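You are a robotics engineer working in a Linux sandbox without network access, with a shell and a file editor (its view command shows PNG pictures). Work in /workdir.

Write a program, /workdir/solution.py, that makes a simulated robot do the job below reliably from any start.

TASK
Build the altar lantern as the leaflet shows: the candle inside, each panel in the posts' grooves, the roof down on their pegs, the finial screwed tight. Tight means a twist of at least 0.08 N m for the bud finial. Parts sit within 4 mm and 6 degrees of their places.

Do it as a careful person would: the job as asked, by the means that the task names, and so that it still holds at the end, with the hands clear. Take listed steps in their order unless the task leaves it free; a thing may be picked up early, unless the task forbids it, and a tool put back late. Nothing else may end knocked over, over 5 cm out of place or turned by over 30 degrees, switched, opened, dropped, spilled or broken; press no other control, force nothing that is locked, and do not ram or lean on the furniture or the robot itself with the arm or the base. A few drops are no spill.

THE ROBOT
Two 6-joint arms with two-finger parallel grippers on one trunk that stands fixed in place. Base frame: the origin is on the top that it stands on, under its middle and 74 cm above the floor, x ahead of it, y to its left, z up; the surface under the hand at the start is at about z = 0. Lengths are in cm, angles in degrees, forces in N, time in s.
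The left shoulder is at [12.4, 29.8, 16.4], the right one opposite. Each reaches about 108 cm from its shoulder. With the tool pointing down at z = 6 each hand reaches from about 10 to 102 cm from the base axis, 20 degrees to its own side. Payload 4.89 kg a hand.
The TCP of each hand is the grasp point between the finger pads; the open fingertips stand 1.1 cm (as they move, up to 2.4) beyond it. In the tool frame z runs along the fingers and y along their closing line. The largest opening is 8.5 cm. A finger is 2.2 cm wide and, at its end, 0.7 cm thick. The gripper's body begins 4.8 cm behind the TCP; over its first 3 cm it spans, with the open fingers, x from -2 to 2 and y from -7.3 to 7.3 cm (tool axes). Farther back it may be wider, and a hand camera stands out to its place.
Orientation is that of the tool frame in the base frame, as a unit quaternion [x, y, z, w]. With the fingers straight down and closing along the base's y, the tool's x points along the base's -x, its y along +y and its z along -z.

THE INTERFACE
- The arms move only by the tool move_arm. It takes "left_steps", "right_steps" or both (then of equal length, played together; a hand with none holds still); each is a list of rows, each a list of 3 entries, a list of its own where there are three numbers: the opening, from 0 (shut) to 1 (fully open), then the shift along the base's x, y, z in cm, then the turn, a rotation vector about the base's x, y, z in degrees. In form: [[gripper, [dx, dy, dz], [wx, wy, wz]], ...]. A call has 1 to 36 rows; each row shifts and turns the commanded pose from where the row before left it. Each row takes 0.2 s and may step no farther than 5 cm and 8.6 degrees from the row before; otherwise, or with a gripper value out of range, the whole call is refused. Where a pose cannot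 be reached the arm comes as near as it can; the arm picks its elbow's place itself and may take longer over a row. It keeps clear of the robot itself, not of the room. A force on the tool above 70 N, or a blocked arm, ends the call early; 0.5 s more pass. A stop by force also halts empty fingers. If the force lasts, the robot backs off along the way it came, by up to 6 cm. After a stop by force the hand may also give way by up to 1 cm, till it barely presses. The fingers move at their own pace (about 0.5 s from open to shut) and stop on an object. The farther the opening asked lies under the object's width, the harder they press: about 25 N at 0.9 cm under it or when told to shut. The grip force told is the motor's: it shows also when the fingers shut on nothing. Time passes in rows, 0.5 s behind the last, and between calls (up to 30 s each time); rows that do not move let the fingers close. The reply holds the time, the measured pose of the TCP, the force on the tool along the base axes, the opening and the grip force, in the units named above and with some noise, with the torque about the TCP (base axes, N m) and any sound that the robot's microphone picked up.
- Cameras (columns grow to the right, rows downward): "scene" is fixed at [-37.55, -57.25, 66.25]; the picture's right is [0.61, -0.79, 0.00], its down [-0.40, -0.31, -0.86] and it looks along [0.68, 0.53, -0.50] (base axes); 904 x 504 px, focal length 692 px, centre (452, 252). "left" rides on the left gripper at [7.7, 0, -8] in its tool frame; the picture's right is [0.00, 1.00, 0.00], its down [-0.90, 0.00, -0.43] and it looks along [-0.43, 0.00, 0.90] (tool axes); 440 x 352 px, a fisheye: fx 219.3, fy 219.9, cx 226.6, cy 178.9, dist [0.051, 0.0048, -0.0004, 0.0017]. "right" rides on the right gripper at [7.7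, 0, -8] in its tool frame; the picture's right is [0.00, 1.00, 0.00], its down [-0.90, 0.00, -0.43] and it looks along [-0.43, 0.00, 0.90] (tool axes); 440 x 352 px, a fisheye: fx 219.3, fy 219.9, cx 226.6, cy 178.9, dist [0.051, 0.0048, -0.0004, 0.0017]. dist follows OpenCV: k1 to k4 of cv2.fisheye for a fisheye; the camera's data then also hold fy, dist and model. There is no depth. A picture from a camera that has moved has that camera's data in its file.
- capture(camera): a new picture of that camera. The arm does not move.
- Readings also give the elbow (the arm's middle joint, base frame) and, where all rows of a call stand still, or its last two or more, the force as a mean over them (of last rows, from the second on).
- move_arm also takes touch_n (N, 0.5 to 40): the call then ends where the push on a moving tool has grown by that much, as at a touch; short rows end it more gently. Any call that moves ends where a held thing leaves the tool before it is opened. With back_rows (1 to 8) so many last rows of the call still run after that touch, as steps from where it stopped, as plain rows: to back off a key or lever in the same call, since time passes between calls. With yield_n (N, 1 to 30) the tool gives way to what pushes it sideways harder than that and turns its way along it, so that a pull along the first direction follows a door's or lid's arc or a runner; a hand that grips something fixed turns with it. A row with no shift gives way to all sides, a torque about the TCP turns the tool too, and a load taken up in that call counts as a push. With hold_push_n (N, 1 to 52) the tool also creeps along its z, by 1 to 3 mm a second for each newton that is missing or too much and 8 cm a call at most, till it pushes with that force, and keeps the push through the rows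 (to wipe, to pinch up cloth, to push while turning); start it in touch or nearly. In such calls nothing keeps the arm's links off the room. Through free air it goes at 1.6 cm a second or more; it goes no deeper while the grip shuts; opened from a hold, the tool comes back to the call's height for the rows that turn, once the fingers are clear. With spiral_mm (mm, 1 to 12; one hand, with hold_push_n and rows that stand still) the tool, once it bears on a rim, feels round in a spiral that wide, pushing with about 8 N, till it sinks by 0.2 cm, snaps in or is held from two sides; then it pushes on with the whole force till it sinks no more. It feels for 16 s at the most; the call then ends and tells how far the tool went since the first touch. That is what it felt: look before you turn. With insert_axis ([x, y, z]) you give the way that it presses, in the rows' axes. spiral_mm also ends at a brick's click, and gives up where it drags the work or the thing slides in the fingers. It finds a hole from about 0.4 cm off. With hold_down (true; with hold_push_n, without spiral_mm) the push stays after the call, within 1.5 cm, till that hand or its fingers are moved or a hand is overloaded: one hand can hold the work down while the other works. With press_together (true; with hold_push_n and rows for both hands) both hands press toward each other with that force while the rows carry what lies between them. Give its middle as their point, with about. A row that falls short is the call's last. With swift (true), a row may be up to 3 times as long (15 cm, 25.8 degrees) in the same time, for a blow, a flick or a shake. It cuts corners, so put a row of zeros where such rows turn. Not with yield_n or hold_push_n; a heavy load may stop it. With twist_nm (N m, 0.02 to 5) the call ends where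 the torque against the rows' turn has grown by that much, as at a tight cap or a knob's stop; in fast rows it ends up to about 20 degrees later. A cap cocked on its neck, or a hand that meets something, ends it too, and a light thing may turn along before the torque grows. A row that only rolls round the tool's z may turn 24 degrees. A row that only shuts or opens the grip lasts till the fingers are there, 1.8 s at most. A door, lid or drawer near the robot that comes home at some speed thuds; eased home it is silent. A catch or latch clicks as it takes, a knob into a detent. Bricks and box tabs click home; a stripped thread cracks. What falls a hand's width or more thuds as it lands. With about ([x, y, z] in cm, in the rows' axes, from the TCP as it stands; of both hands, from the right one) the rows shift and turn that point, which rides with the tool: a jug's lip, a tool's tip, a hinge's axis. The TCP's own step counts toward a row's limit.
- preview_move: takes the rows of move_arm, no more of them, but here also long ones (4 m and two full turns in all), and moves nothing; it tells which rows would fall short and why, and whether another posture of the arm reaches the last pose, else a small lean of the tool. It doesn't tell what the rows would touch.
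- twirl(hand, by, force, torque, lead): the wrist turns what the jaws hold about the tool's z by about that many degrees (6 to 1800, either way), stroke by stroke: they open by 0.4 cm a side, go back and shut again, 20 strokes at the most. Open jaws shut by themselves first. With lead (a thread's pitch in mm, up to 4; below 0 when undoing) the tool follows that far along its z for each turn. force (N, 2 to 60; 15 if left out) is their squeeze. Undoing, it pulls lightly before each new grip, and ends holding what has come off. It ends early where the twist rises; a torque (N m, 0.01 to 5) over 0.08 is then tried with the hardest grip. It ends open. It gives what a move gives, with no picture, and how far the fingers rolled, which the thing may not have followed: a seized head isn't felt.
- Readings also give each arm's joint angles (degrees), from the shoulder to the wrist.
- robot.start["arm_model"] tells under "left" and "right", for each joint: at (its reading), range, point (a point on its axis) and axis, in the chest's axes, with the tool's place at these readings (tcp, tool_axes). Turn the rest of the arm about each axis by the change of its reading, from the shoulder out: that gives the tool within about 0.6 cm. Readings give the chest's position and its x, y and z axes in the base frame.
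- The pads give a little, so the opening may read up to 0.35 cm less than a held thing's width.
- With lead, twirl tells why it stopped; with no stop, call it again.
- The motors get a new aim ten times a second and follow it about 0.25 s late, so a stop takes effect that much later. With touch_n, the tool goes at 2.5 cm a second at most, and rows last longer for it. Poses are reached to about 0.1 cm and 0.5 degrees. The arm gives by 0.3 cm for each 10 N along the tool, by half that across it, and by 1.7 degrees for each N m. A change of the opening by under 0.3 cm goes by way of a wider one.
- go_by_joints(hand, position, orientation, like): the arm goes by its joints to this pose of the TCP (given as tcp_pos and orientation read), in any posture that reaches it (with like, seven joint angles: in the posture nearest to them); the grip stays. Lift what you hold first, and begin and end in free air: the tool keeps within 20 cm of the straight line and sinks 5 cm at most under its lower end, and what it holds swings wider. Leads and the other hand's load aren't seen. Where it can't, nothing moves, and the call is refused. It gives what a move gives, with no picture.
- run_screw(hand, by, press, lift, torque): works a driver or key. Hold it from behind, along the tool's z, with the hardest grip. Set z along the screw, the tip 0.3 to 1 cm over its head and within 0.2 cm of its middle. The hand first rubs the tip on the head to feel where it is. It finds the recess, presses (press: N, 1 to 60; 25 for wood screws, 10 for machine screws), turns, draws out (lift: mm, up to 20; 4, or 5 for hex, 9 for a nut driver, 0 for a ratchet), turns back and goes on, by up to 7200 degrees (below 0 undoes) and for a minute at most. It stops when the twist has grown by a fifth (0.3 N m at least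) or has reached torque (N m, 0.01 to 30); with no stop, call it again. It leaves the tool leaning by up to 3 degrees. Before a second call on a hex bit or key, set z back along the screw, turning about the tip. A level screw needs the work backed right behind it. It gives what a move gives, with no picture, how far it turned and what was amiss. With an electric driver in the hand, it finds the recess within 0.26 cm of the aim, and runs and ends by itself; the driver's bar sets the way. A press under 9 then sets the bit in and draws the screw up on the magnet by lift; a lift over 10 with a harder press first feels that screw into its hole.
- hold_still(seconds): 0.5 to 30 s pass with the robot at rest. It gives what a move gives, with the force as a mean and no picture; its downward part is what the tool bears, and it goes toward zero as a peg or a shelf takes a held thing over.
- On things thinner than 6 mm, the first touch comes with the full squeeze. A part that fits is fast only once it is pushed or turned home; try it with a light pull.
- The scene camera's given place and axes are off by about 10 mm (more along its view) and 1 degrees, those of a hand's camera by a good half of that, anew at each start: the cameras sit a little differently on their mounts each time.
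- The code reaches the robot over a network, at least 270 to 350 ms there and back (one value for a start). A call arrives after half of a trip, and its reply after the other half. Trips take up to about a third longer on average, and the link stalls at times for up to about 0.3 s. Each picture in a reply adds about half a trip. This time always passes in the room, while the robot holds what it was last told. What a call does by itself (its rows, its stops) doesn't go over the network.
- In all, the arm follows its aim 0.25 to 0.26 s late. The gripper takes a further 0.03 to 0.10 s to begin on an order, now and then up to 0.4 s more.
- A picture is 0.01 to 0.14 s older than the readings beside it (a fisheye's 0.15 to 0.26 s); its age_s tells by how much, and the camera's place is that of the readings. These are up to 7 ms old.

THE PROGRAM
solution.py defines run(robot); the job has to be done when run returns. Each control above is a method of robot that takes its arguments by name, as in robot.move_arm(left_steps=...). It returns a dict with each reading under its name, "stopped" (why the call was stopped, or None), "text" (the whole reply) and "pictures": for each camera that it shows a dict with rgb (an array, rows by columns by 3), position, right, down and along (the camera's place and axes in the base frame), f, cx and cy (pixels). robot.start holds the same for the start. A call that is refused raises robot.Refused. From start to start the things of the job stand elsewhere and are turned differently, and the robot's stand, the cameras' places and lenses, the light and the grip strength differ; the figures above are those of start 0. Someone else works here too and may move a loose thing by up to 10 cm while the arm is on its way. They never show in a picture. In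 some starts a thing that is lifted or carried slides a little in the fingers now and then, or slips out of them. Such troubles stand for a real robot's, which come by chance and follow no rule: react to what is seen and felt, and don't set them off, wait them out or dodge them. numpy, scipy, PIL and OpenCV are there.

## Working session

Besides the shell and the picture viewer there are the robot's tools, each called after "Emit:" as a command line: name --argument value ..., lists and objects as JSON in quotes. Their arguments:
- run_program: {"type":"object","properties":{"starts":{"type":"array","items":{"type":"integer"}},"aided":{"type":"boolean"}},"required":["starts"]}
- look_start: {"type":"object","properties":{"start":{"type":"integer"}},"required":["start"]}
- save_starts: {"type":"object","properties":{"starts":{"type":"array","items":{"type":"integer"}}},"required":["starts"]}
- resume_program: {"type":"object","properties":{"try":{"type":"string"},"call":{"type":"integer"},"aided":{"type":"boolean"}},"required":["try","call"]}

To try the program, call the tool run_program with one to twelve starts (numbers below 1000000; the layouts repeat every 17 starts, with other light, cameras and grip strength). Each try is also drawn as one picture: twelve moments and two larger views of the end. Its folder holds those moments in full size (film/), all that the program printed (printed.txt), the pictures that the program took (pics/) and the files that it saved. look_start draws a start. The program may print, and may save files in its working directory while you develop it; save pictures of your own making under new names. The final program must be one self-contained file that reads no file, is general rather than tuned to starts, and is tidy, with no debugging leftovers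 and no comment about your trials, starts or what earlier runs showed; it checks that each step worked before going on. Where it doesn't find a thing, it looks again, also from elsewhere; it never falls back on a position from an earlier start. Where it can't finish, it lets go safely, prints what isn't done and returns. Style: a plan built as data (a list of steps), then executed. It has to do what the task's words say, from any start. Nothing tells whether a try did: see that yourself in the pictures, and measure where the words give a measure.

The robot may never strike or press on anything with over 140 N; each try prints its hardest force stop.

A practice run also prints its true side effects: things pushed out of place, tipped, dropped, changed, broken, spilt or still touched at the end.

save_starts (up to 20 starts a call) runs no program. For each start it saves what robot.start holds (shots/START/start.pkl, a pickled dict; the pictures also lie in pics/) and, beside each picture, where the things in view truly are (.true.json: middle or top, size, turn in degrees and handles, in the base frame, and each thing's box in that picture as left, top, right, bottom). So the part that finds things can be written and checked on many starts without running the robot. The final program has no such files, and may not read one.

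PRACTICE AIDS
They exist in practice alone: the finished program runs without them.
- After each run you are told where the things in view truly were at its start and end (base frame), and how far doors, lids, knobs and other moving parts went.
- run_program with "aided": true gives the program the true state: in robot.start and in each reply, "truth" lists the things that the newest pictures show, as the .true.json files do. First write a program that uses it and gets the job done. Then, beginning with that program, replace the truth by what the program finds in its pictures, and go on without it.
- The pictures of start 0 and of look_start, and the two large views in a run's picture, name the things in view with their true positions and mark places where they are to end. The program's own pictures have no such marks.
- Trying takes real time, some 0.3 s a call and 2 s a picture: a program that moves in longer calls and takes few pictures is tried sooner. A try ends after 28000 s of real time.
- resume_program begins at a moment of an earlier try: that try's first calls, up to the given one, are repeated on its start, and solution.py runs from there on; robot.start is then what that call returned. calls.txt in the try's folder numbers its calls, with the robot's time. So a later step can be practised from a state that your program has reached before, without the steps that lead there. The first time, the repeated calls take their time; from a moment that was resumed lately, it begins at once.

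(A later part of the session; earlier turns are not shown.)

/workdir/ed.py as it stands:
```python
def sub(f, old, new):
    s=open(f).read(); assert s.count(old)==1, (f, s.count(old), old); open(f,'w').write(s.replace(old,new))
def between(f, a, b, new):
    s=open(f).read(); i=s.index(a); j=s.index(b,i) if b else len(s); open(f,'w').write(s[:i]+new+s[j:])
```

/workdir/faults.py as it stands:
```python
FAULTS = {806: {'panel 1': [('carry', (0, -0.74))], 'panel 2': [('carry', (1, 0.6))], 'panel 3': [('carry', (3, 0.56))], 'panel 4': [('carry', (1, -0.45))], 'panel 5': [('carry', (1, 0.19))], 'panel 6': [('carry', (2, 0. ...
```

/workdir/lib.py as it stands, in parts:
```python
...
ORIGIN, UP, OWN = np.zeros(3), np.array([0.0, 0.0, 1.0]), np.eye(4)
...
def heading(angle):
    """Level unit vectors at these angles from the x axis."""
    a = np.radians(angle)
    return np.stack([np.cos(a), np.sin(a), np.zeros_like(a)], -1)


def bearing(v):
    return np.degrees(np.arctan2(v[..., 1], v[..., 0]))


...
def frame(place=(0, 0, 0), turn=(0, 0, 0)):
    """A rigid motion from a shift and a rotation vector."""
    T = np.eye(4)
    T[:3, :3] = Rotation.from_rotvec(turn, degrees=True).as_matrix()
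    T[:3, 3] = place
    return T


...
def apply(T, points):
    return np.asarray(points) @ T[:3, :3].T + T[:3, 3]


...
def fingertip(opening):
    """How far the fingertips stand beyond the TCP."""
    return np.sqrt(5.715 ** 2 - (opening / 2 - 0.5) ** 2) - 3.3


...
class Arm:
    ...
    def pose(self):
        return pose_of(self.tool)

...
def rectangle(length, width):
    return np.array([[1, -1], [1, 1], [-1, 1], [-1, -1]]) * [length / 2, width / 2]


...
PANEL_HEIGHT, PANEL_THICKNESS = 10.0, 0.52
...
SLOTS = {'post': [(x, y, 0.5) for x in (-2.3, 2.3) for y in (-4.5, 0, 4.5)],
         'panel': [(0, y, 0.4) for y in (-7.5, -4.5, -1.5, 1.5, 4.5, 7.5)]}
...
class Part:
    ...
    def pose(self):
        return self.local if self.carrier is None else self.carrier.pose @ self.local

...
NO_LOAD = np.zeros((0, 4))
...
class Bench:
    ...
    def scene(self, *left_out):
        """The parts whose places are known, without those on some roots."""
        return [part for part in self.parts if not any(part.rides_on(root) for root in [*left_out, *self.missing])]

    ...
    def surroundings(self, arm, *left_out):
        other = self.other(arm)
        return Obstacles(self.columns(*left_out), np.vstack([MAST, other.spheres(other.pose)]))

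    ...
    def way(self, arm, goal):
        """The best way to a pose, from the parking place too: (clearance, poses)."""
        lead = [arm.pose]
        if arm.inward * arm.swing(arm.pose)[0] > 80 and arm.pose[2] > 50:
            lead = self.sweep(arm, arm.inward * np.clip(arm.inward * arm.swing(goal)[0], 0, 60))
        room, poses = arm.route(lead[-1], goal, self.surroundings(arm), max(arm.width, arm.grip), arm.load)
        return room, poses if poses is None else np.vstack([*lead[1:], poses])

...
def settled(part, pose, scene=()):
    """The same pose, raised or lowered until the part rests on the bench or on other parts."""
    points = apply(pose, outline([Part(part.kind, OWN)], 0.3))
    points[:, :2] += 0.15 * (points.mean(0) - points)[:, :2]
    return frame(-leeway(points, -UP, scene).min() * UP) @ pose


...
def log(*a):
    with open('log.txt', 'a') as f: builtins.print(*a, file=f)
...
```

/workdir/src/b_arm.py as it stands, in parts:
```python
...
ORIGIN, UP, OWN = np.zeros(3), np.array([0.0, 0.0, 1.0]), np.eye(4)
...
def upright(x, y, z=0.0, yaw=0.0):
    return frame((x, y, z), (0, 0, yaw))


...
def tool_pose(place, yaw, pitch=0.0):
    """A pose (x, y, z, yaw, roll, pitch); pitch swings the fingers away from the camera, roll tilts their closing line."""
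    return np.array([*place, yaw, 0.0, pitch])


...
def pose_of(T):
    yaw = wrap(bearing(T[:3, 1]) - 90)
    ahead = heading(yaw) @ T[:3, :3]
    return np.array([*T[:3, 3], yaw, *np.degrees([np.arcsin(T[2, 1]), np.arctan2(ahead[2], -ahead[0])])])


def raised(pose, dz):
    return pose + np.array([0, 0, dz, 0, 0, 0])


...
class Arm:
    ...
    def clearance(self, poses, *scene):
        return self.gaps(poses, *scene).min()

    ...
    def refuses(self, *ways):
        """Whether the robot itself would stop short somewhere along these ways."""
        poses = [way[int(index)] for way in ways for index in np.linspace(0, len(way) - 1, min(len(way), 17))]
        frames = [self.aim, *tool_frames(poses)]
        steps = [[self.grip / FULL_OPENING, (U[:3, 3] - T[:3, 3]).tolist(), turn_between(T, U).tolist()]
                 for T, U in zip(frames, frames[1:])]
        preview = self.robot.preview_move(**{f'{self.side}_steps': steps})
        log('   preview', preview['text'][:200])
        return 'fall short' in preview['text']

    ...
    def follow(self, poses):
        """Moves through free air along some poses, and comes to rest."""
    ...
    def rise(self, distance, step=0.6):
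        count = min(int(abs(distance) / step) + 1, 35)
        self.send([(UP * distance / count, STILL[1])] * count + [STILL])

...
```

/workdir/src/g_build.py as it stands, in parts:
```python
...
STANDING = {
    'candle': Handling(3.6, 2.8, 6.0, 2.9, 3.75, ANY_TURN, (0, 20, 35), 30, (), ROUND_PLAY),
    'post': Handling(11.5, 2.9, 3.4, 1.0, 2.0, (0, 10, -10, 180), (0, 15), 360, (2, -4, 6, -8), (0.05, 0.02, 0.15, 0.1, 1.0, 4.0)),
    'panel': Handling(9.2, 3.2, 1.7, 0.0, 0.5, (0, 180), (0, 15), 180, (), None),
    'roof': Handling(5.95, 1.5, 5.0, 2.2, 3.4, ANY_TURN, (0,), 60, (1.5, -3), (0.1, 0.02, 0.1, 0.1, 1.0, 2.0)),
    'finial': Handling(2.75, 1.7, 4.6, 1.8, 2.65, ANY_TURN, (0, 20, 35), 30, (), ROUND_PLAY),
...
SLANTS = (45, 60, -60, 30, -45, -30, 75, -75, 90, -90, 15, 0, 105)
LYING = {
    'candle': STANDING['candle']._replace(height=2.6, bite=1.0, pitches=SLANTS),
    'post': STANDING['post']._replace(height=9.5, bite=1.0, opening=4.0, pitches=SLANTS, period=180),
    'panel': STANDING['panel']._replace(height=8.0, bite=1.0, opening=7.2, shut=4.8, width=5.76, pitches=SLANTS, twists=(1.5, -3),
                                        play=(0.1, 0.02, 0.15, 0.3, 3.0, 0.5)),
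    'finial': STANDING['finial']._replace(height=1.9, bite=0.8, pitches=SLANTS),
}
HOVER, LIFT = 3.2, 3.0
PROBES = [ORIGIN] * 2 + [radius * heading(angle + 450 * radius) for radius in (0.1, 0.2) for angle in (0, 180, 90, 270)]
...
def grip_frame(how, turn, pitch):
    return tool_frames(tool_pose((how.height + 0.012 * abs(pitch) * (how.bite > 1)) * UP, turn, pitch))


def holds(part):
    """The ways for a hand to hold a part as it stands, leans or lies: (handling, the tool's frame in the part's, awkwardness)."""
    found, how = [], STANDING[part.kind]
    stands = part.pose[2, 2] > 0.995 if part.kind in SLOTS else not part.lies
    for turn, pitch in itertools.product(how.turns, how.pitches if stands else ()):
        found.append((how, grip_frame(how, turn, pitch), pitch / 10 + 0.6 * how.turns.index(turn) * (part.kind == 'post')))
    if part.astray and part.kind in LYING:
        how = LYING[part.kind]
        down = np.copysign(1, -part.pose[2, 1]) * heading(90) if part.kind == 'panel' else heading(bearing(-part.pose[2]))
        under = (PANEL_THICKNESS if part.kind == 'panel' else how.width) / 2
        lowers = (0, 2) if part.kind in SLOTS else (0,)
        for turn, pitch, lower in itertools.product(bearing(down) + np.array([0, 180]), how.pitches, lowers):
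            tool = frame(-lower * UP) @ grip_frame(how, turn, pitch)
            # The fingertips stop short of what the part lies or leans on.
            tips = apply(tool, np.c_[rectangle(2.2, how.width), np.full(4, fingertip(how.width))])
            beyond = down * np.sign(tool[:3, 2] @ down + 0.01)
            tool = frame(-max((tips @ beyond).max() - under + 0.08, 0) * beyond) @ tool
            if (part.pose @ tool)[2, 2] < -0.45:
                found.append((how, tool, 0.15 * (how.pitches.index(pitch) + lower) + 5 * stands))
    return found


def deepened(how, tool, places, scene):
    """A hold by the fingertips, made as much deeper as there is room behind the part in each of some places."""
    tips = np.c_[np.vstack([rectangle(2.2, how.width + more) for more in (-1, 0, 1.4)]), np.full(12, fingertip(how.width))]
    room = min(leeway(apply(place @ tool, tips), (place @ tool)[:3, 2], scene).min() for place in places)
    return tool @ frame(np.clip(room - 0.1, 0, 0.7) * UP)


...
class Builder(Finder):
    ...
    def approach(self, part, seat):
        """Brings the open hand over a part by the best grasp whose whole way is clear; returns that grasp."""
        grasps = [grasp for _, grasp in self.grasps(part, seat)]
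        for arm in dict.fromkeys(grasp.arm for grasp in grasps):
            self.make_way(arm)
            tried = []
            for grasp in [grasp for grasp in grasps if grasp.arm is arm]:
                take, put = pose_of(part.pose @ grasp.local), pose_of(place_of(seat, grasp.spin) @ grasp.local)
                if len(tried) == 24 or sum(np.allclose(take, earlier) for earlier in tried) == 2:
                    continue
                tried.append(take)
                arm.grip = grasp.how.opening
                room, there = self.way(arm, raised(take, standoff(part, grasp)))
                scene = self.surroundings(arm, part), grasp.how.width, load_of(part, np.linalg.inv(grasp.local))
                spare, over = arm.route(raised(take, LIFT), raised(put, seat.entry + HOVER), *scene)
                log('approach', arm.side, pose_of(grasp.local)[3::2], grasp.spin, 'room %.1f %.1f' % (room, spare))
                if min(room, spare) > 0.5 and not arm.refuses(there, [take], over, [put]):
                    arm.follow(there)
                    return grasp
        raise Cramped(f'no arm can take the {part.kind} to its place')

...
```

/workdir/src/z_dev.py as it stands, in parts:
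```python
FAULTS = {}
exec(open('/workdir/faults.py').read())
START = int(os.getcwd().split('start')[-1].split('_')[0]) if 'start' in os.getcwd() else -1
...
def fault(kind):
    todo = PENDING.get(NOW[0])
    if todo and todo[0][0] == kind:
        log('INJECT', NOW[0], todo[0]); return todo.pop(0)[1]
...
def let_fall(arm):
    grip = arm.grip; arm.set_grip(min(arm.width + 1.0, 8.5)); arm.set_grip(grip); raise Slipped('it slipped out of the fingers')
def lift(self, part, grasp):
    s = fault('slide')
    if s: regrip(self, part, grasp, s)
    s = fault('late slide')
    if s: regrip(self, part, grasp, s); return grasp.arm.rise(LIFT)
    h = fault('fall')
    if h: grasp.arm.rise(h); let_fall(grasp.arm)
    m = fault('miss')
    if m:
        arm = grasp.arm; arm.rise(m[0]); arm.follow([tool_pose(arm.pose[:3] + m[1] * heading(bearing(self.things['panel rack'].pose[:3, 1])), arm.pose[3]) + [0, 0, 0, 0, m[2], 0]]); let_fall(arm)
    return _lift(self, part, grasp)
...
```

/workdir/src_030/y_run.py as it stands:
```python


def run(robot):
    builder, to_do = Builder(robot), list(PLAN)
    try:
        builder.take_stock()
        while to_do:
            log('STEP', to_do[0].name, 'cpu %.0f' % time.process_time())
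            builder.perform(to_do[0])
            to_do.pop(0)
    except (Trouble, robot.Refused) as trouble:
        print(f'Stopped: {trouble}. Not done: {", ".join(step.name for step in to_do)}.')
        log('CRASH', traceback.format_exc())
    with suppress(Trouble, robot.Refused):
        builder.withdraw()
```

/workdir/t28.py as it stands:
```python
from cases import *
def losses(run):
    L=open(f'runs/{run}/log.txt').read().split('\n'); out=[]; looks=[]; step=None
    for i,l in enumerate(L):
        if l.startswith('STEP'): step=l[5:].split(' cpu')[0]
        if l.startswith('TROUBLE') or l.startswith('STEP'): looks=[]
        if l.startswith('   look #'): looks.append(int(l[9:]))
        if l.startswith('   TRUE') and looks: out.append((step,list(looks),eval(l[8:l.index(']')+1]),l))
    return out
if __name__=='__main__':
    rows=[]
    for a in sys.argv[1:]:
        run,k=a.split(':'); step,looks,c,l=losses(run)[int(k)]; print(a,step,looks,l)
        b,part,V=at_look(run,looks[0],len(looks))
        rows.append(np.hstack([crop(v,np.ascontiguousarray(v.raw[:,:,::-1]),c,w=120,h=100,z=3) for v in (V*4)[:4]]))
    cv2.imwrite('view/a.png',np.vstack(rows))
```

View /workdir/view/a.png

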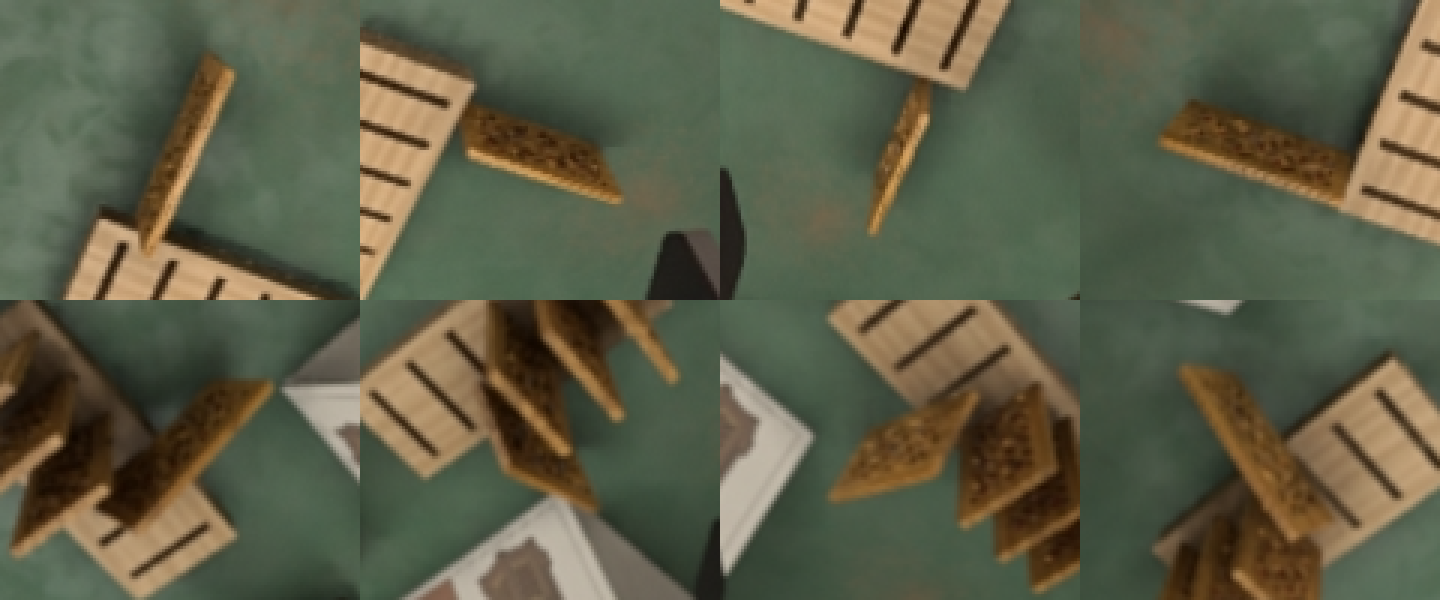

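```bash
cd /workdir; python3 - <<'E'
from ed import *
f='src/g_build.py'
between(f,'def holds(part):','def deepened(','''def undersides(part):
    """The handlings for a part that leans or lies, each with the way to what bears it and how far that is, in its own axes."""
    if part.kind == 'panel':
        yield LYING['panel'], np.copysign(1, -part.pose[2, 1]) * heading(90), PANEL_THICKNESS / 2
        if abs(part.pose[2, 1]) < 0.2:
            yield ON_EDGE, np.copysign(1, -part.pose[2, 0]) * heading(0), 2.2
    elif part.kind in LYING:
        yield LYING[part.kind], heading(bearing(-part.pose[2])), LYING[part.kind].width / 2


def holds(part):
    """The ways for a hand to hold a part as it stands, leans or lies: (handling, the tool's frame in the part's, awkwardness)."""
    found, how = [], STANDING[part.kind]
    stands = part.pose[2, 2] > 0.995 if part.kind in SLOTS else not part.lies
    for turn, pitch in itertools.product(how.turns, how.pitches if stands else ()):
        found.append((how, grip_frame(how, turn, pitch), pitch / 10 + 0.6 * how.turns.index(turn) * (part.kind == 'post')))
    for how, down, under in undersides(part) if part.astray else ():
        lowers = (0, 2) if part.kind in SLOTS else (0,)
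        for turn, pitch, lower in itertools.product(bearing(down) + np.array([0, 180]), how.pitches, lowers):
            tool = frame(-lower * UP) @ grip_frame(how, turn, pitch)
            # The fingertips stop short of what the part lies or leans on.
            tips = apply(tool, np.c_[rectangle(2.2, how.width), np.full(4, fingertip(how.width))])
            beyond = down * np.sign(tool[:3, 2] @ down + 0.01)
            tool = frame(-max((tips @ beyond).max() - under + 0.08, 0) * beyond) @ tool
            if (part.pose @ tool)[2, 2] < -0.45:
                found.append((how, tool, 0.15 * (how.pitches.index(pitch) + lower) + 5 * stands + 2 * (how is ON_EDGE)))
    return found


''')
sub(f,'''HOVER, LIFT = 3.2, 3.0''','''ON_EDGE = STANDING['panel']._replace(height=8.6, bite=1.0, opening=2.0, pitches=SLANTS, twists=(1.5, -3))
HOVER, LIFT = 3.2, 3.0''')
E
./build.sh src/y_run.py src/z_dev.py; OMP_NUM_THREADS=1 python3 t21.py 034
```

```text
806 post 4 [28.3, 12.8, 7.4] tilt 37  off 0.06 
    move left [ 0.   9.5 -0.6 45. ] [29. 13. 11. 10.  0.  8.] -> [23. 12. 10. 11.  0. 45.]  0, 3.4)] 32 0 room 2.5 2.5 4s
806 panel 1 [34.0, 10.3, 5.4] tilt 2  off 0.18 
806 panel 2 [34.5, 14.1, 7.2] tilt 0  off 0.17 
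    move left [  1.4   7.4  90.  -30. ] [ 34.  13.  10. -95.   1. -27.] -> [ 34.  12.   8. -95.   0. -30.] 80, 5.7)] 31 0 room 2.5 2.5 8s
806 panel 3 [34.6, 16.8, 7.2] tilt 0  off 0.02 
    move left [0.  9.2 0.  0. ] [35. 17. 11. -5.  0.  0.] -> [35. 16. 10. -5.  0.  0.]  0, 3.8)] 78 0 room 2.5 2.5 8s
806 panel 4 [34.5, 13.5, 2.5] tilt 90  off 0.08 
    move right [-2.  6. 90. 60.] [ 34.  12.   4. -95.   0. -30.] -> [ 19. -45.   6. 180.   0.  60.] , 0, 4.8)] 2 0 room 2.5 2.3
    move right [-1.4  7.5 90.  45. ] [ 18. -45.   8. 180.   0.  45.] -> [35. 18.  8. 85.  0. 45.] 180, 9.0)] 5 0 room 2.3 2.0 57s
806 panel 4 [22.0, -43.8, 0.3] tilt 90  off 0.06 
    move right [  1.9   8.  -90.   45. ] [ 25. -43.   2.   9.  -0. -45.] -> [35. 18.  8. 85.  0. 45.] 180, 3.8)] 7 0 room 2.5 2.5 6s
806 panel 5 [35.0, 22.6, 5.4] tilt 3  off 0.16 
806 panel 6 [35.6, 25.4, 5.9] tilt 7  off 0.15 
806 finial on its stud [16.6, -20.7, 2.1] tilt 0  off 0.12 
807 post 1 [21.6, 21.5, 8.9] tilt 0  off 0.05 
    move left [  0.7   9.5 -73.1  15. ] [  22.   22.   12. -105.    0.   15.] -> [  21.   22.   10. -109.    0.   15.]  0, 10.3)] 5 0 room 2.5 2.5 4s
807 panel 1 [45.3, 15.9, 5.4] tilt 0  off 0.04 
807 panel 2 [43.6, 20.2, 6.4] tilt 19  off 0.10 
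    move left [  1.4   5.4  90.  -30. ] [ 44.  19.   7. -69.   0. -11.] -> [ 45.  17.   6. -69.   0. -30.] 80, 0.1)] 41 0 room 2.5 2.5 5s
807 panel 3 [43.1, 22.5, 7.2] tilt 0  off 0.10 
    move left [0.  9.2 0.  0. ] [43. 22. 11. 21. -1.  1.] -> [43. 22. 10. 21.  0.  0.]  0, 3.8)] 67 0 room 2.5 2.5 7s
807 panel 4 [41.2, 26.5, 7.1] tilt 16  off 0.15 
    move left [  1.9   8.  -90.   45. ] [ 42.  25.  10. 111.  -1.  28.] -> [ 43.  23.   8. 111.   0.  45.] 80, 0.1)] 36 0 room 2.5 2.5 6s
807 panel 5 [43.6, 21.4, 2.5] tilt 90  off 0.04 
    move left [  2.   8. -90.  60.] [ 45.  19.   4. -67.  -0. -30.] -> [ 42.  26.   8. 113.   0.  60.] 180, 3.6)] 4 0 room 2.5 2.5 7s
807 panel 6 [48.4, 33.2, 2.9] tilt 90  off 0.10 
    move left [ 0.   8.6  0.  60. ] [  45.   32.    3. -157.   -0.  -30.] -> [39. 30.  9. 23.  0. 60.]  0, 3.8)] 10 0 room 2.5 2.5 5s
808 post 4 [22.9, 3.5, 1.9] tilt 100  off 0.06 
    move left [   0.2    9.5 -172.5   45. ] [ 26.   2.   3. -32.  -0. -55.] -> [ 15.   8.  10. -28.   0.  45.] 80, 3.1)] 29 0 room 2.5 2.4 3s
808 panel 1 [41.0, 16.9, 5.4] tilt 0  off 0.12 
808 panel 2 [41.3, 22.1, 7.1] tilt 15  off 0.16 
    move left [  1.4   5.4  90.  -30. ] [ 41.  21.   8. -94.   0. -12.] -> [ 41.  19.   6. -94.   0. -30.] 80, 2.1)] 30 0 room 2.5 2.5 6s
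808 panel 3 [46.5, 22.8, 4.8] tilt 118  off 0.04 
    move left [  0.    6.6   0.  -75. ] [ 45.  23.   6.  -4.   0. -13.] -> [ 18. -11.   7. -45.   0. -75.] 180, 7.9)] 2 0 room 2.5 2.5
    move left [0.  9.2 0.  0. ] [ 18. -11.   9. -45.   0.   0.] -> [41. 23. 10. -4.  0.  0.] 0, -1.4)] 75 0 room 2.5 2.5 52s
809 panel 1 [32.4, 14.8, 5.4] tilt 0  off 0.04 
809 panel 2 [31.7, 13.4, 2.5] tilt 90  off 0.06 
    move left [  1.3   7.8  90.  -75. ] [30. 11.  4. 64. -0. 15.] -> [  33.   16.    8. -116.    0.  -75.] 80, 4.0)] 17 0 room 2.5 2.5 6s
809 panel 3 [35.5, 20.0, 5.7] tilt 6  off 0.49 
809 panel 4 [36.8, 23.8, 7.2] tilt 0  off 0.24 
    move left [  1.4   7.5 -90.   45. ] [36. 22. 10. 65.  0. 43.] -> [36. 22.  8. 65.  0. 45.] 80, 3.6)] 62 0 room 2.5 2.5 7s
809 panel 5 [38.0, 25.3, 5.7] tilt 6  off 0.52 
809 panel 6 [38.6, 27.8, 7.2] tilt 0  off 0.07 
    move left [0.  9.2 0.  0. ] [ 39.  28.  11. -24.   0.   0.] -> [ 39.  28.  10. -24.   0.   0.] , -1.7)] 133 0 room 2.5 2.5 8s
809 roof [35.1, -31.1, 3.2] tilt 0  off 0.16 
809 finial on its stud [16.0, -28.8, 2.1] tilt 0  off 0.05 
810 candle [9.8, 4.0, 3.1] tilt 0  off 0.96 
810 panel 1 [33.9, 10.8, 1.5] tilt 106  off 0.06 
    move left [  1.4   7.6 -90.   60. ] [ 34.  13.   4.  98.   0. -15.] -> [34. 14.  8. 98.  0. 60.] 180, 5.8)] 4 0 room 2.5 2.5 7s
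810 panel 2 [33.0, 19.3, 5.4] tilt 2  off 0.21 
810 panel 3 [33.3, 17.3, 2.5] tilt 90  off 0.08 
    move left [  2.   6. -90.  60.] [ 33.  16.   4. -81.   0. -30.] -> [33. 20.  6. 98.  0. 60.] 80, 3.6)] 17 0 room 2.5 2.5 6s
810 panel 4 [33.1, 19.5, 2.5] tilt 90  off 0.07 
    move left [  2.   8. -90.  60.] [ 33.  16.   4. -82.   0. -30.] -> [33. 23.  8. 98.  0. 60.] 80, 0.6)] 16 0 room 2.5 2.5 6s
810 panel 5 [31.5, 30.0, 6.5] tilt 20  off 0.09 
    move left [  1.9   8.  -90.   45. ] [32. 29. 10. 99. -2. 25.] -> [32. 26.  8. 98.  0. 45.] 0, -0.3)] 47 0 room 2.5 2.5 6s
810 panel 6 [30.0, 38.2, 0.3] tilt 90  off 0.05 
    move left [  1.9   6.  -90.   45. ] [ 30.  37.   2. -82.  -0. -45.] -> [32. 29.  6. 99.  0. 45.] 80, 0.2)] 12 0 room 2.5 2.5 5s
810 roof [23.7, -28.9, 3.2] tilt 0  off 0.15 
811 post 1 [22.5, 16.7, 7.0] tilt 0  off 0.05 
811 panel 1 [38.0, 11.8, 5.4] tilt 2  off 0.20 
811 panel 2 [37.5, 8.3, 1.9] tilt 110  off 0.07 
    move left [  1.4   5.5 -90.   45. ] [ 38.   8.   3.  87.   0. -25.] -> [38. 13.  6. 87.  0. 45.] 80, 1.4)] 13 0 room 2.5 2.5 6s
811 panel 3 [39.2, 18.0, 6.1] tilt 17  off 0.04 
    move left [  1.4   7.6  90.  -60. ] [ 40.  17.   9. -94. -16. -57.] -> [ 38.  17.   8. -93.   0. -60.] 0, -0.9)] 54 0 room 2.5 2.5 7s
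811 panel 4 [38.3, 21.0, 5.4] tilt 0  off 0.07 
811 panel 5 [38.6, 26.2, 7.0] tilt 16  off 0.15 
    move left [-1.9  8.  90.  45. ] [38. 25. 10. 86. -1. 27.] -> [38. 22.  8. 87.  0. 45.]  0, 0.0)] 43 0 room 2.5 2.5 5s
811 panel 6 [38.8, 22.0, 2.5] tilt 90  off 0.07 
    move left [  1.9   8.  -90.   45. ] [ 39.  19.   4. -90.   0. -45.] -> [39. 25.  8. 90.  0. 45.] 80, 0.4)] 13 0 room 2.5 2.5 5s
811 finial on its stud [16.4, -32.4, 2.1] tilt 0  off 0.09 
```

```bash
cd /workdir; python3 - <<'E'
from ed import *
f='src/g_build.py'
sub(f,'''pitches=SLANTS, period=180),''','''pitches=SLANTS, period=180,
                                      twists=(2.5, -5, 7.5, -10, 12.5, -15)),''')
sub(f,'''                if min(room, spare) > 0.5 and not arm.refuses(there, [take], over, [put]):''','''                twist = tool_pose(ORIGIN, np.abs(np.cumsum([0, *grasp.how.twists])).max())
                if min(room, spare) > 0.5 and not arm.refuses(there, [take], over, [put, put + twist, put - twist]):''')
sub('src/b_arm.py','min(len(way), 17))','min(len(way), 16))')
sub('src/z_dev.py','''    m = fault('miss')''','''    e = fault('edge')
    if e:
        arm = grasp.arm; arm.rise(LIFT)
        for sign in (1, -1):
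            T = part.pose @ upright(sign * e[0], 0, 0) @ frame(turn=(0, sign * e[1], 0)); T = frame(0.4 * UP) @ settled(part, T, self.scene(part)); P = pose_of(T @ np.linalg.inv(part.local))
            room, poses = self.way(arm, raised(P, 4))
            if room > 1 and arm.clearance(P, self.surroundings(arm), 2, NO_LOAD) > 0.5 and not arm.refuses(poses, [P]):
                arm.follow(poses); arm.follow([P]); let_fall(arm)
        log('   no room for the fault')
    m = fault('miss')''')
E
python3 - <<'E'
import numpy as np
r=np.random.default_rng(5); F={}
for s in range(812,818):
    d={}
    for p in r.choice(6,3,replace=False): d[f'post {p+1}']=[('carry',(int(r.integers(1,4)),round(float(r.uniform(-.9,.9)),2)))]
    for p in r.choice(6,3,replace=False): d[f'panel {p+1}']=[('edge',[(7,48),(11,-48),(9,-42),(3,45)][int(r.integers(4))])]
    F[s]=d
open('/workdir/faults.py','w').write('FAULTS = '+repr(F)+'\n'); print(F)
E
./build.sh src/y_run.py src/z_dev.py
```

```text
{812: {'post 5': [('carry', (2, -0.39))], 'post 3': [('carry', (3, -0.21))], 'post 1': [('carry', (1, -0.16))], 'panel 5': [('edge', (3, 45))], 'panel 6': [('edge', (7, 48))], 'panel 1': [('edge', (9, -42))]}, 813: {'post 6': [('carry', (3, 0.72))], 'post 4': [('carry', (3, -0.19))], 'post 2': [('carry', (3, -0.01))], 'panel 6': [('edge', (9, -42))], 'panel 4': [('edge', (3, 45))], 'panel 3': [('edge', (11, -48))]}, 814: {'post 5': [('carry', (3, 0.67))], 'post 6': [('carry', (2, 0.71))], 'post 2': [('carry', (1, 0.67))], 'panel 2': [('edge', (7, 48))], 'panel 1': [('edge', (7, 48))], 'panel 5': [('edge', (9, -42))]}, 815: {'post 6': [('carry', (1, 0.55))], 'post 3': [('carry', (1, -0.63))], 'post 2': [('carry', (1, 0.36))], 'panel 3': [('edge', (7, 48))], 'panel 5': [('edge', (7, 48))], 'panel 2': [('edge',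 (11, -48))]}, 816: {'post 6': [('carry', (2, -0.47))], 'post 1': [('carry', (3, 0.78))], 'post 4': [('carry', (1, -0.75))], 'panel 4': [('edge', (3, 45))], 'panel 3': [('edge', (9, -42))], 'panel 5': [('edge', (11, -48))]}, 817: {'post 1': [('carry', (1, 0.43))], 'post 2': [('carry', (1, 0.33))], 'post 5': [('carry', (3, -0.07))], 'panel 4': [('edge', (7, 48))], 'panel 3': [('edge', (7, 48))], 'panel 2': [('edge', (9, -42))]}}
```

Emit:
run_program --starts '[812,813,814,815,816,817]' --aided true

```text
start 812: the program ran to its end; ended at 323 s after 142 calls; force stops 0; side effects: none; picture: runs/035_start812/film.png
truly, at the start (base frame, cm): lantern base middle [13.8, 14.8, 2.0], turned -105.0 degrees; battery candle middle [46.8, 13.8, 3.1], turned 22.0 degrees; lantern post middle [27.6, 47.2, 7.0], turned -15.0 degrees; pierced panel middle [43.3, 45.9, 5.4], turned -1.0 degrees; lantern post middle [32.0, 46.0, 7.0], turned -15.0 degrees; pierced panel middle [43.3, 42.9, 5.4], turned -1.0 degrees; lantern post middle [26.4, 42.8, 7.0], turned -15.0 degrees; pierced panel middle [43.2, 39.9, 5.4], turned -1.0 degrees; lantern post middle [30.9, 41.6, 7.0], turned -15.0 degrees; pierced panel middle [43.1, 36.9, 5.4], turned -1.0 degrees; lantern post middle [25.3, 38.5, 7.0], turned -15.0 degrees; pierced panel middle [43.1, 33.9, 5.4], turned -1.0 degrees; lantern post middle [29.7, 37.3, 7.0], turned -15.0 degrees; pierced panel middle [43.0, 30.9, 5.4], turned -1.0 degrees; lantern roof middle [38.7, -3.2, 3.2], turned 24.0 degrees; bud finial middle [25.1, -19.2, 2.1], turned 60.0 degrees
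truly, at the end (base frame, cm): lantern base middle [13.8, 14.8, 2.0], turned -105.0 degrees; battery candle middle [13.9, 14.8, 6.3], turned -23.0 degrees; lantern post middle [27.6, 47.2, 7.0], turned -15.0 degrees; pierced panel middle [43.3, 45.9, 5.4], turned -1.0 degrees; lantern post middle [32.0, 46.0, 7.0], turned -15.0 degrees; pierced panel middle [43.3, 42.9, 5.4], turned -1.0 degrees; lantern post middle [26.4, 42.8, 7.0], turned -15.0 degrees; pierced panel middle [43.2, 39.9, 5.4], turned -1.0 degrees; lantern post middle [30.9, 41.6, 7.0], turned -15.0 degrees; pierced panel middle [43.1, 36.9, 5.4], turned -1.0 degrees; lantern post middle [25.2, 38.5, 7.0], turned -16.0 degrees; pierced panel middle [43.1, 33.9, 5.4], turned -1.0 degrees; lantern post middle [29.7, 37.3, 7.0], turned -15.0 degrees; pierced panel middle [43.0, 30.9, 5.4], turned -1.0 degrees; lantern roof middle [38.7, -3.2, 3.2], turned 24.0 degrees; bud finial middle [25.1, -19.2, 2.1], turned 60.0 degrees
post 1: it slipped out of the fingers
post 1: the right arm has no clear way
post 1: the right arm has no clear way
post 1: the right arm has no clear way
post 1: the right arm has no clear way
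Stopped: post 1 failed 5 times. Not done: post 1, post 2, post 3, post 4, post 5, post 6, panel 1, panel 2, panel 3, panel 4, panel 5, panel 6, roof, finial on its stud, finial tight.

start 813: the program ran to its end; ended at 454 s after 202 calls; force stops 0; side effects: none; picture: runs/035_start813/film.png
truly, at the start (base frame, cm): lantern base middle [23.6, -9.9, 2.0], turned 11.0 degrees; battery candle middle [37.0, -44.7, 3.1], turned -30.0 degrees; lantern post middle [22.5, 24.1, 7.0], turned -21.0 degrees; pierced panel middle [39.0, 23.8, 5.4], turned -1.0 degrees; lantern post middle [26.8, 22.4, 7.0], turned -21.0 degrees; pierced panel middle [39.0, 20.8, 5.4], turned -1.0 degrees; lantern post middle [20.8, 19.9, 7.0], turned -21.0 degrees; pierced panel middle [38.9, 17.8, 5.4], turned -1.0 degrees; lantern post middle [25.1, 18.2, 7.0], turned -21.0 degrees; pierced panel middle [38.9, 14.8, 5.4], turned -1.0 degrees; lantern post middle [19.2, 15.7, 7.0], turned -21.0 degrees; pierced panel middle [38.9, 11.8, 5.4], turned -1.0 degrees; lantern post middle [23.5, 14.0, 7.0], turned -21.0 degrees; pierced panel middle [38.8, 8.8, 5.4], turned -1.0 degrees; lantern roof middle [31.5, -30.5, 3.2], turned -90.0 degrees; bud finial middle [11.5, -25.6, 2.1], turned 42.0 degrees
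truly, at the end (base frame, cm): lantern base middle [23.7, -9.8, 2.0], turned 11.0 degrees; battery candle middle [23.7, -9.8, 6.3], turned 43.0 degrees; lantern post middle [22.5, 24.1, 7.0], turned -21.0 degrees; pierced panel middle [39.0, 23.8, 5.4], turned -1.0 degrees; lantern post middle [26.8, 22.4, 7.0], turned -21.0 degrees; pierced panel middle [39.0, 20.8, 5.4], turned -1.0 degrees; lantern post middle [29.1, 20.0, 3.1], turned 171.0 degrees; pierced panel middle [38.9, 17.8, 5.4], turned -1.0 degrees; lantern post middle [25.1, 18.2, 7.0], turned -22.0 degrees; pierced panel middle [38.9, 14.8, 5.4], turned -1.0 degrees; lantern post middle [30.1, -8.6, 7.8], turned 12.0 degrees; pierced panel middle [38.9, 11.8, 5.4], turned -1.0 degrees; lantern post middle [23.5, 14.0, 7.0], turned -22.0 degrees; pierced panel middle [38.8, 8.8, 5.4], turned -1.0 degrees; lantern roof middle [31.5, -30.5, 3.2], turned -90.0 degrees; bud finial middle [11.5, -25.6, 2.1], turned 42.0 degrees
post 2: it slipped out of the fingers
post 2: no arm can take the post to its place
post 2: no arm can take the post to its place
post 2: no arm can take the post to its place
post 2: no arm can take the post to its place
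Stopped: post 2 failed 5 times. Not done: post 2, post 3, post 4, post 5, post 6, panel 1, panel 2, panel 3, panel 4, panel 5, panel 6, roof, finial on its stud, finial tight.

start 814: the program ran to its end; ended at 408 s after 182 calls; force stops 0; side effects: none; picture: runs/035_start814/film.png
truly, at the start (base frame, cm): lantern base middle [8.2, -17.8, 2.0], turned 120.0 degrees; battery candle middle [33.0, -10.7, 3.1], turned 168.0 degrees; lantern post middle [10.7, 12.9, 7.0], turned 27.0 degrees; pierced panel middle [34.1, 15.2, 5.4], turned -8.0 degrees; lantern post middle [14.8, 15.0, 7.0], turned 27.0 degrees; pierced panel middle [33.6, 12.2, 5.4], turned -8.0 degrees; lantern post middle [12.8, 8.9, 7.0], turned 27.0 degrees; pierced panel middle [33.2, 9.3, 5.4], turned -8.0 degrees; lantern post middle [16.9, 11.0, 7.0], turned 27.0 degrees; pierced panel middle [32.7, 6.3, 5.4], turned -8.0 degrees; lantern post middle [14.8, 4.9, 7.0], turned 27.0 degrees; pierced panel middle [32.3, 3.3, 5.4], turned -8.0 degrees; lantern post middle [18.9, 7.0, 7.0], turned 27.0 degrees; pierced panel middle [31.9, 0.4, 5.4], turned -8.0 degrees; lantern roof middle [30.7, -27.6, 3.2], turned -5.0 degrees; bud finial middle [21.0, -42.5, 2.1], turned 76.0 degrees
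truly, at the end (base frame, cm): lantern base middle [8.2, -17.8, 2.0], turned 120.0 degrees; battery candle middle [8.2, -17.8, 6.3], turned 140.0 degrees; lantern post middle [10.8, 12.9, 7.0], turned 27.0 degrees; pierced panel middle [34.1, 15.2, 5.4], turned -8.0 degrees; lantern post middle [14.8, 15.0, 7.0], turned 27.0 degrees; pierced panel middle [33.6, 12.2, 5.4], turned -8.0 degrees; lantern post middle [21.2, 9.9, 3.0], turned -130.0 degrees; pierced panel middle [33.2, 9.3, 5.4], turned -8.0 degrees; lantern post middle [16.9, 11.0, 7.0], turned 28.0 degrees; pierced panel middle [32.7, 6.3, 5.4], turned -8.0 degrees; lantern post middle [14.8, -17.8, 7.8], turned -1.0 degrees; pierced panel middle [32.3, 3.3, 5.4], turned -8.0 degrees; lantern post middle [19.0, 7.0, 7.0], turned 27.0 degrees; pierced panel middle [31.9, 0.4, 5.4], turned -8.0 degrees; lantern roof middle [30.7, -27.6, 3.2], turned -5.0 degrees; bud finial middle [21.0, -42.5, 2.1], turned 76.0 degrees
post 2: it slipped out of the fingers
post 2: no arm can take the post to its place
post 2: no arm can take the post to its place
post 2: no arm can take the post to its place
post 2: no arm can take the post to its place
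Stopped: post 2 failed 5 times. Not done: post 2, post 3, post 4, post 5, post 6, panel 1, panel 2, panel 3, panel 4, panel 5, panel 6, roof, finial on its stud, finial tight.

start 815: the program ran to its end; ended at 425 s after 184 calls; force stops 0; side effects: none; picture: runs/035_start815/film.png
truly, at the start (base frame, cm): lantern base middle [35.1, 8.2, 2.0], turned 102.0 degrees; lantern post middle [12.7, 23.8, 7.0], turned 1.0 degrees; pierced panel middle [41.2, 44.8, 5.4], turned -3.0 degrees; lantern post middle [17.2, 23.9, 7.0], turned 2.0 degrees; pierced panel middle [41.0, 41.8, 5.4], turned -3.0 degrees; lantern post middle [12.7, 19.3, 7.0], turned 1.0 degrees; pierced panel middle [40.9, 38.8, 5.4], turned -3.0 degrees; lantern post middle [17.3, 19.4, 7.0], turned 1.0 degrees; pierced panel middle [40.7, 35.8, 5.4], turned -3.0 degrees; lantern post middle [12.8, 14.8, 7.0], turned 1.0 degrees; pierced panel middle [40.6, 32.8, 5.4], turned -3.0 degrees; lantern post middle [17.4, 14.9, 7.0], turned 1.0 degrees; pierced panel middle [40.5, 29.8, 5.4], turned -3.0 degrees; lantern roof middle [37.5, -16.1, 3.2], turned -120.0 degrees; bud finial middle [8.4, -4.7, 2.1], turned -91.0 degrees; lantern leaflet middle [62.1, 7.3, 13.3], turned -91.0 degrees
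truly, at the end (base frame, cm): lantern base middle [35.1, 8.2, 2.0], turned 102.0 degrees; battery candle middle [35.1, 8.2, 6.3], turned 117.0 degrees; lantern post middle [12.6, 23.8, 7.0], turned 1.0 degrees; pierced panel middle [41.2, 44.8, 5.4], turned -3.0 degrees; lantern post middle [17.2, 23.9, 7.0], turned 1.0 degrees; pierced panel middle [41.0, 41.8, 5.4], turned -3.0 degrees; lantern post middle [16.0, 27.7, 2.9], turned -32.0 degrees; pierced panel middle [40.9, 38.8, 5.4], turned -3.0 degrees; lantern post middle [17.3, 19.4, 7.0], turned 1.0 degrees; pierced panel middle [40.7, 35.8, 5.4], turned -3.0 degrees; lantern post middle [41.3, 6.2, 7.8], turned -18.0 degrees; pierced panel middle [40.6, 32.8, 5.4], turned -3.0 degrees; lantern post middle [17.4, 14.9, 7.0], turned 1.0 degrees; pierced panel middle [40.5, 29.8, 5.4], turned -3.0 degrees; lantern roof middle [37.5, -16.1, 3.2], turned -120.0 degrees; bud finial middle [8.4, -4.7, 2.1], turned -91.0 degrees
post 2: it slipped out of the fingers
post 2: no arm can take the post to its place
post 2: no arm can take the post to its place
post 2: no arm can take the post to its place
post 2: no arm can take the post to its place
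Stopped: post 2 failed 5 times. Not done: post 2, post 3, post 4, post 5, post 6, panel 1, panel 2, panel 3, panel 4, panel 5, panel 6, roof, finial on its stud, finial tight.

start 816: the program ran to its end; ended at 957 s after 473 calls; force stops 0; side effects: none; picture: runs/035_start816/film.png
truly, at the start (base frame, cm): lantern base middle [14.9, -9.1, 2.0], turned -95.0 degrees; battery candle middle [10.8, 10.6, 3.1], turned -156.0 degrees; lantern post middle [17.9, 18.2, 7.0], turned 0.0 degrees; pierced panel middle [32.4, 29.3, 5.4], turned 2.0 degrees; lantern post middle [22.5, 18.2, 7.0], turned 0.0 degrees; pierced panel middle [32.5, 26.3, 5.4], turned 2.0 degrees; lantern post middle [17.9, 13.7, 7.0], turned 0.0 degrees; pierced panel middle [32.7, 23.3, 5.4], turned 2.0 degrees; lantern post middle [22.5, 13.7, 7.0], turned 0.0 degrees; pierced panel middle [32.8, 20.3, 5.4], turned 2.0 degrees; lantern post middle [17.9, 9.2, 7.0], turned 0.0 degrees; pierced panel middle [32.9, 17.3, 5.4], turned 2.0 degrees; lantern post middle [22.5, 9.2, 7.0], turned 0.0 degrees; pierced panel middle [33.0, 14.3, 5.4], turned 2.0 degrees; lantern roof middle [27.1, -31.6, 3.2], turned -78.0 degrees; bud finial middle [32.6, -4.1, 2.1], turned 143.0 degrees
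truly, at the end (base frame, cm): lantern base middle [14.9, -9.2, 2.0], turned -95.0 degrees; battery candle middle [14.9, -9.2, 6.3], turned 169.0 degrees; lantern post middle [15.5, -2.6, 7.8], turned 84.0 degrees; pierced panel middle [32.4, 29.3, 5.4], turned 2.0 degrees; lantern post middle [30.3, 18.4, 3.2], turned 99.0 degrees; pierced panel middle [32.5, 26.3, 5.4], turned 2.0 degrees; lantern post middle [20.9, -6.4, 7.8], turned 25.0 degrees; pierced panel middle [32.7, 23.3, 5.4], turned 2.0 degrees; lantern post middle [8.9, -11.9, 7.8], turned -155.0 degrees; pierced panel middle [32.8, 20.5, 5.4], turned 2.0 degrees; lantern post middle [20.3, -13.0, 7.8], turned -35.0 degrees; pierced panel middle [32.9, 17.1, 5.4], turned 2.0 degrees; lantern post middle [9.5, -5.4, 7.8], turned 146.0 degrees; pierced panel middle [33.0, 14.3, 5.4], turned 3.0 degrees; lantern roof middle [27.1, -31.6, 3.2], turned -78.0 degrees; bud finial middle [32.6, -4.1, 2.1], turned 143.0 degrees
post 1: it slipped out of the fingers
post 1: the fingers met something by the post
post 1: the fingers met something by the post
post 4: it slipped out of the fingers
post 6: it slipped out of the fingers
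post 6: no arm can take the post to its place
post 6: no arm can take the post to its place
post 6: no arm can take the post to its place
post 6: no arm can take the post to its place
Stopped: post 6 failed 5 times. Not done: post 6, panel 1, panel 2, panel 3, panel 4, panel 5, panel 6, roof, finial on its stud, finial tight.

start 817: the program ran to its end; ended at 530 s after 216 calls; force stops 0; side effects: none; picture: runs/035_start817/film.png
truly, at the start (base frame, cm): lantern base middle [30.3, -14.9, 2.0], turned -180.0 degrees; battery candle middle [12.6, -24.7, 3.1], turned -28.0 degrees; lantern post middle [7.7, 16.8, 7.0], turned 13.0 degrees; pierced panel middle [31.7, 25.5, 5.4], turned -12.0 degrees; lantern post middle [12.2, 17.9, 7.0], turned 13.0 degrees; pierced panel middle [31.1, 22.5, 5.4], turned -12.0 degrees; lantern post middle [8.8, 12.4, 7.0], turned 13.0 degrees; pierced panel middle [30.4, 19.6, 5.4], turned -12.0 degrees; lantern post middle [13.2, 13.5, 7.0], turned 13.0 degrees; pierced panel middle [29.8, 16.7, 5.4], turned -12.0 degrees; lantern post middle [9.8, 8.1, 7.0], turned 13.0 degrees; pierced panel middle [29.2, 13.7, 5.4], turned -12.0 degrees; lantern post middle [14.3, 9.1, 7.0], turned 13.0 degrees; pierced panel middle [28.6, 10.8, 5.4], turned -12.0 degrees; lantern roof middle [31.0, -34.6, 3.2], turned 90.0 degrees; bud finial middle [26.9, 1.0, 2.1], turned -39.0 degrees
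truly, at the end (base frame, cm): lantern base middle [30.3, -15.0, 2.0], turned -180.0 degrees; battery candle middle [30.3, -15.0, 6.3], turned 1.0 degrees; lantern post middle [7.7, 16.8, 7.0], turned 13.0 degrees; pierced panel middle [31.7, 25.5, 5.4], turned -12.0 degrees; lantern post middle [12.2, 17.9, 7.0], turned 13.0 degrees; pierced panel middle [31.1, 22.5, 5.4], turned -12.0 degrees; lantern post middle [8.7, 12.5, 7.0], turned 13.0 degrees; pierced panel middle [30.4, 19.6, 5.4], turned -12.0 degrees; lantern post middle [13.2, 13.5, 7.0], turned 13.0 degrees; pierced panel middle [29.8, 16.7, 5.4], turned -12.0 degrees; lantern post middle [20.1, 36.4, 1.0], turned -27.0 degrees; pierced panel middle [29.2, 13.7, 5.4], turned -12.0 degrees; lantern post middle [14.2, 9.1, 7.0], turned 13.0 degrees; pierced panel middle [28.6, 10.8, 5.4], turned -12.0 degrees; lantern roof middle [31.0, -34.6, 3.2], turned 90.0 degrees; bud finial middle [26.9, 1.0, 2.1], turned -39.0 degrees
post 1: it slipped out of the fingers
post 1: no arm can take the post to its place
post 1: no arm can take the post to its place
post 1: no arm can take the post to its place
post 1: no arm can take the post to its place
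Stopped: post 1 failed 5 times. Not done: post 1, post 2, post 3, post 4, post 5, post 6, panel 1, panel 2, panel 3, panel 4, panel 5, panel 6, roof, finial on its stud, finial tight.
```

```bash
cd /workdir; for r in runs/0*; do if [ -f $r/printed.txt ]; then n=$(grep -c INJECT $r/log.txt 2>/dev/null); s=$(grep -hE "slipped|slid in" $r/printed.txt | tr '\n' ';' | cut -c1-150); if [ -n "$s" ] && [ "${n:-0}" = 0 ]; then echo "$r: $s"; fi; fi; done; ls -d runs/0[12]* runs/03[0-2]* | wc -l; OMP_NUM_THREADS=1 python3 - <<'E'
from t28 import *
for r in sorted(glob.glob('runs/035*')):
    r=r.split('/')[-1]
    for k,x in enumerate(losses(r)): print(r,k,x[0],x[3])
E
```

```text
runs/021_start45: panel 2: the panel slid in the fingers;
runs/021_start62: panel 2: the panel slid in the fingers;panel 2: the panel slid in the fingers;panel 2: the panel slid in the fingers;panel 2: the panel slid in the fi
runs/025_start310: roof: it slipped out of the fingers;
runs/030_start322: roof: the roof slid in the fingers;
runs/030_start323: panel 1: it slipped out of the fingers;
runs/030_start325: panel 3: it slipped out of the fingers;
runs/030_start327: roof: it slipped out of the fingers;
runs/030_start329: panel 2: it slipped out of the fingers;
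runs/030_start330: finial on its stud: it slipped out of the fingers;
95
035_start813 0 post 2    TRUE [29.1, 20.0, 3.1] tilt 113 off 0.09 found carrier None
035_start814 0 post 2    TRUE [21.2, 9.9, 3.0] tilt 112 off 0.04 found carrier None
035_start815 0 post 2    TRUE [16.0, 27.7, 2.9] tilt 111 off 0.10 found carrier None
035_start816 0 post 1    TRUE [18.0, 10.1, 8.9] tilt 0 off 0.05 found carrier None
035_start816 1 post 4    TRUE [29.5, 8.1, 2.0] tilt 100 off 0.08 found carrier None
035_start816 2 post 6    TRUE [30.3, 18.4, 3.2] tilt 90 off 1.16 found carrier None
035_start817 0 post 1    TRUE [13.4, 2.5, 2.4] tilt 105 off 0.05 found carrier None
035_start817 1 post 1    TRUE [20.1, 36.4, 1.0] tilt 90 off 0.08 found carrier None
```

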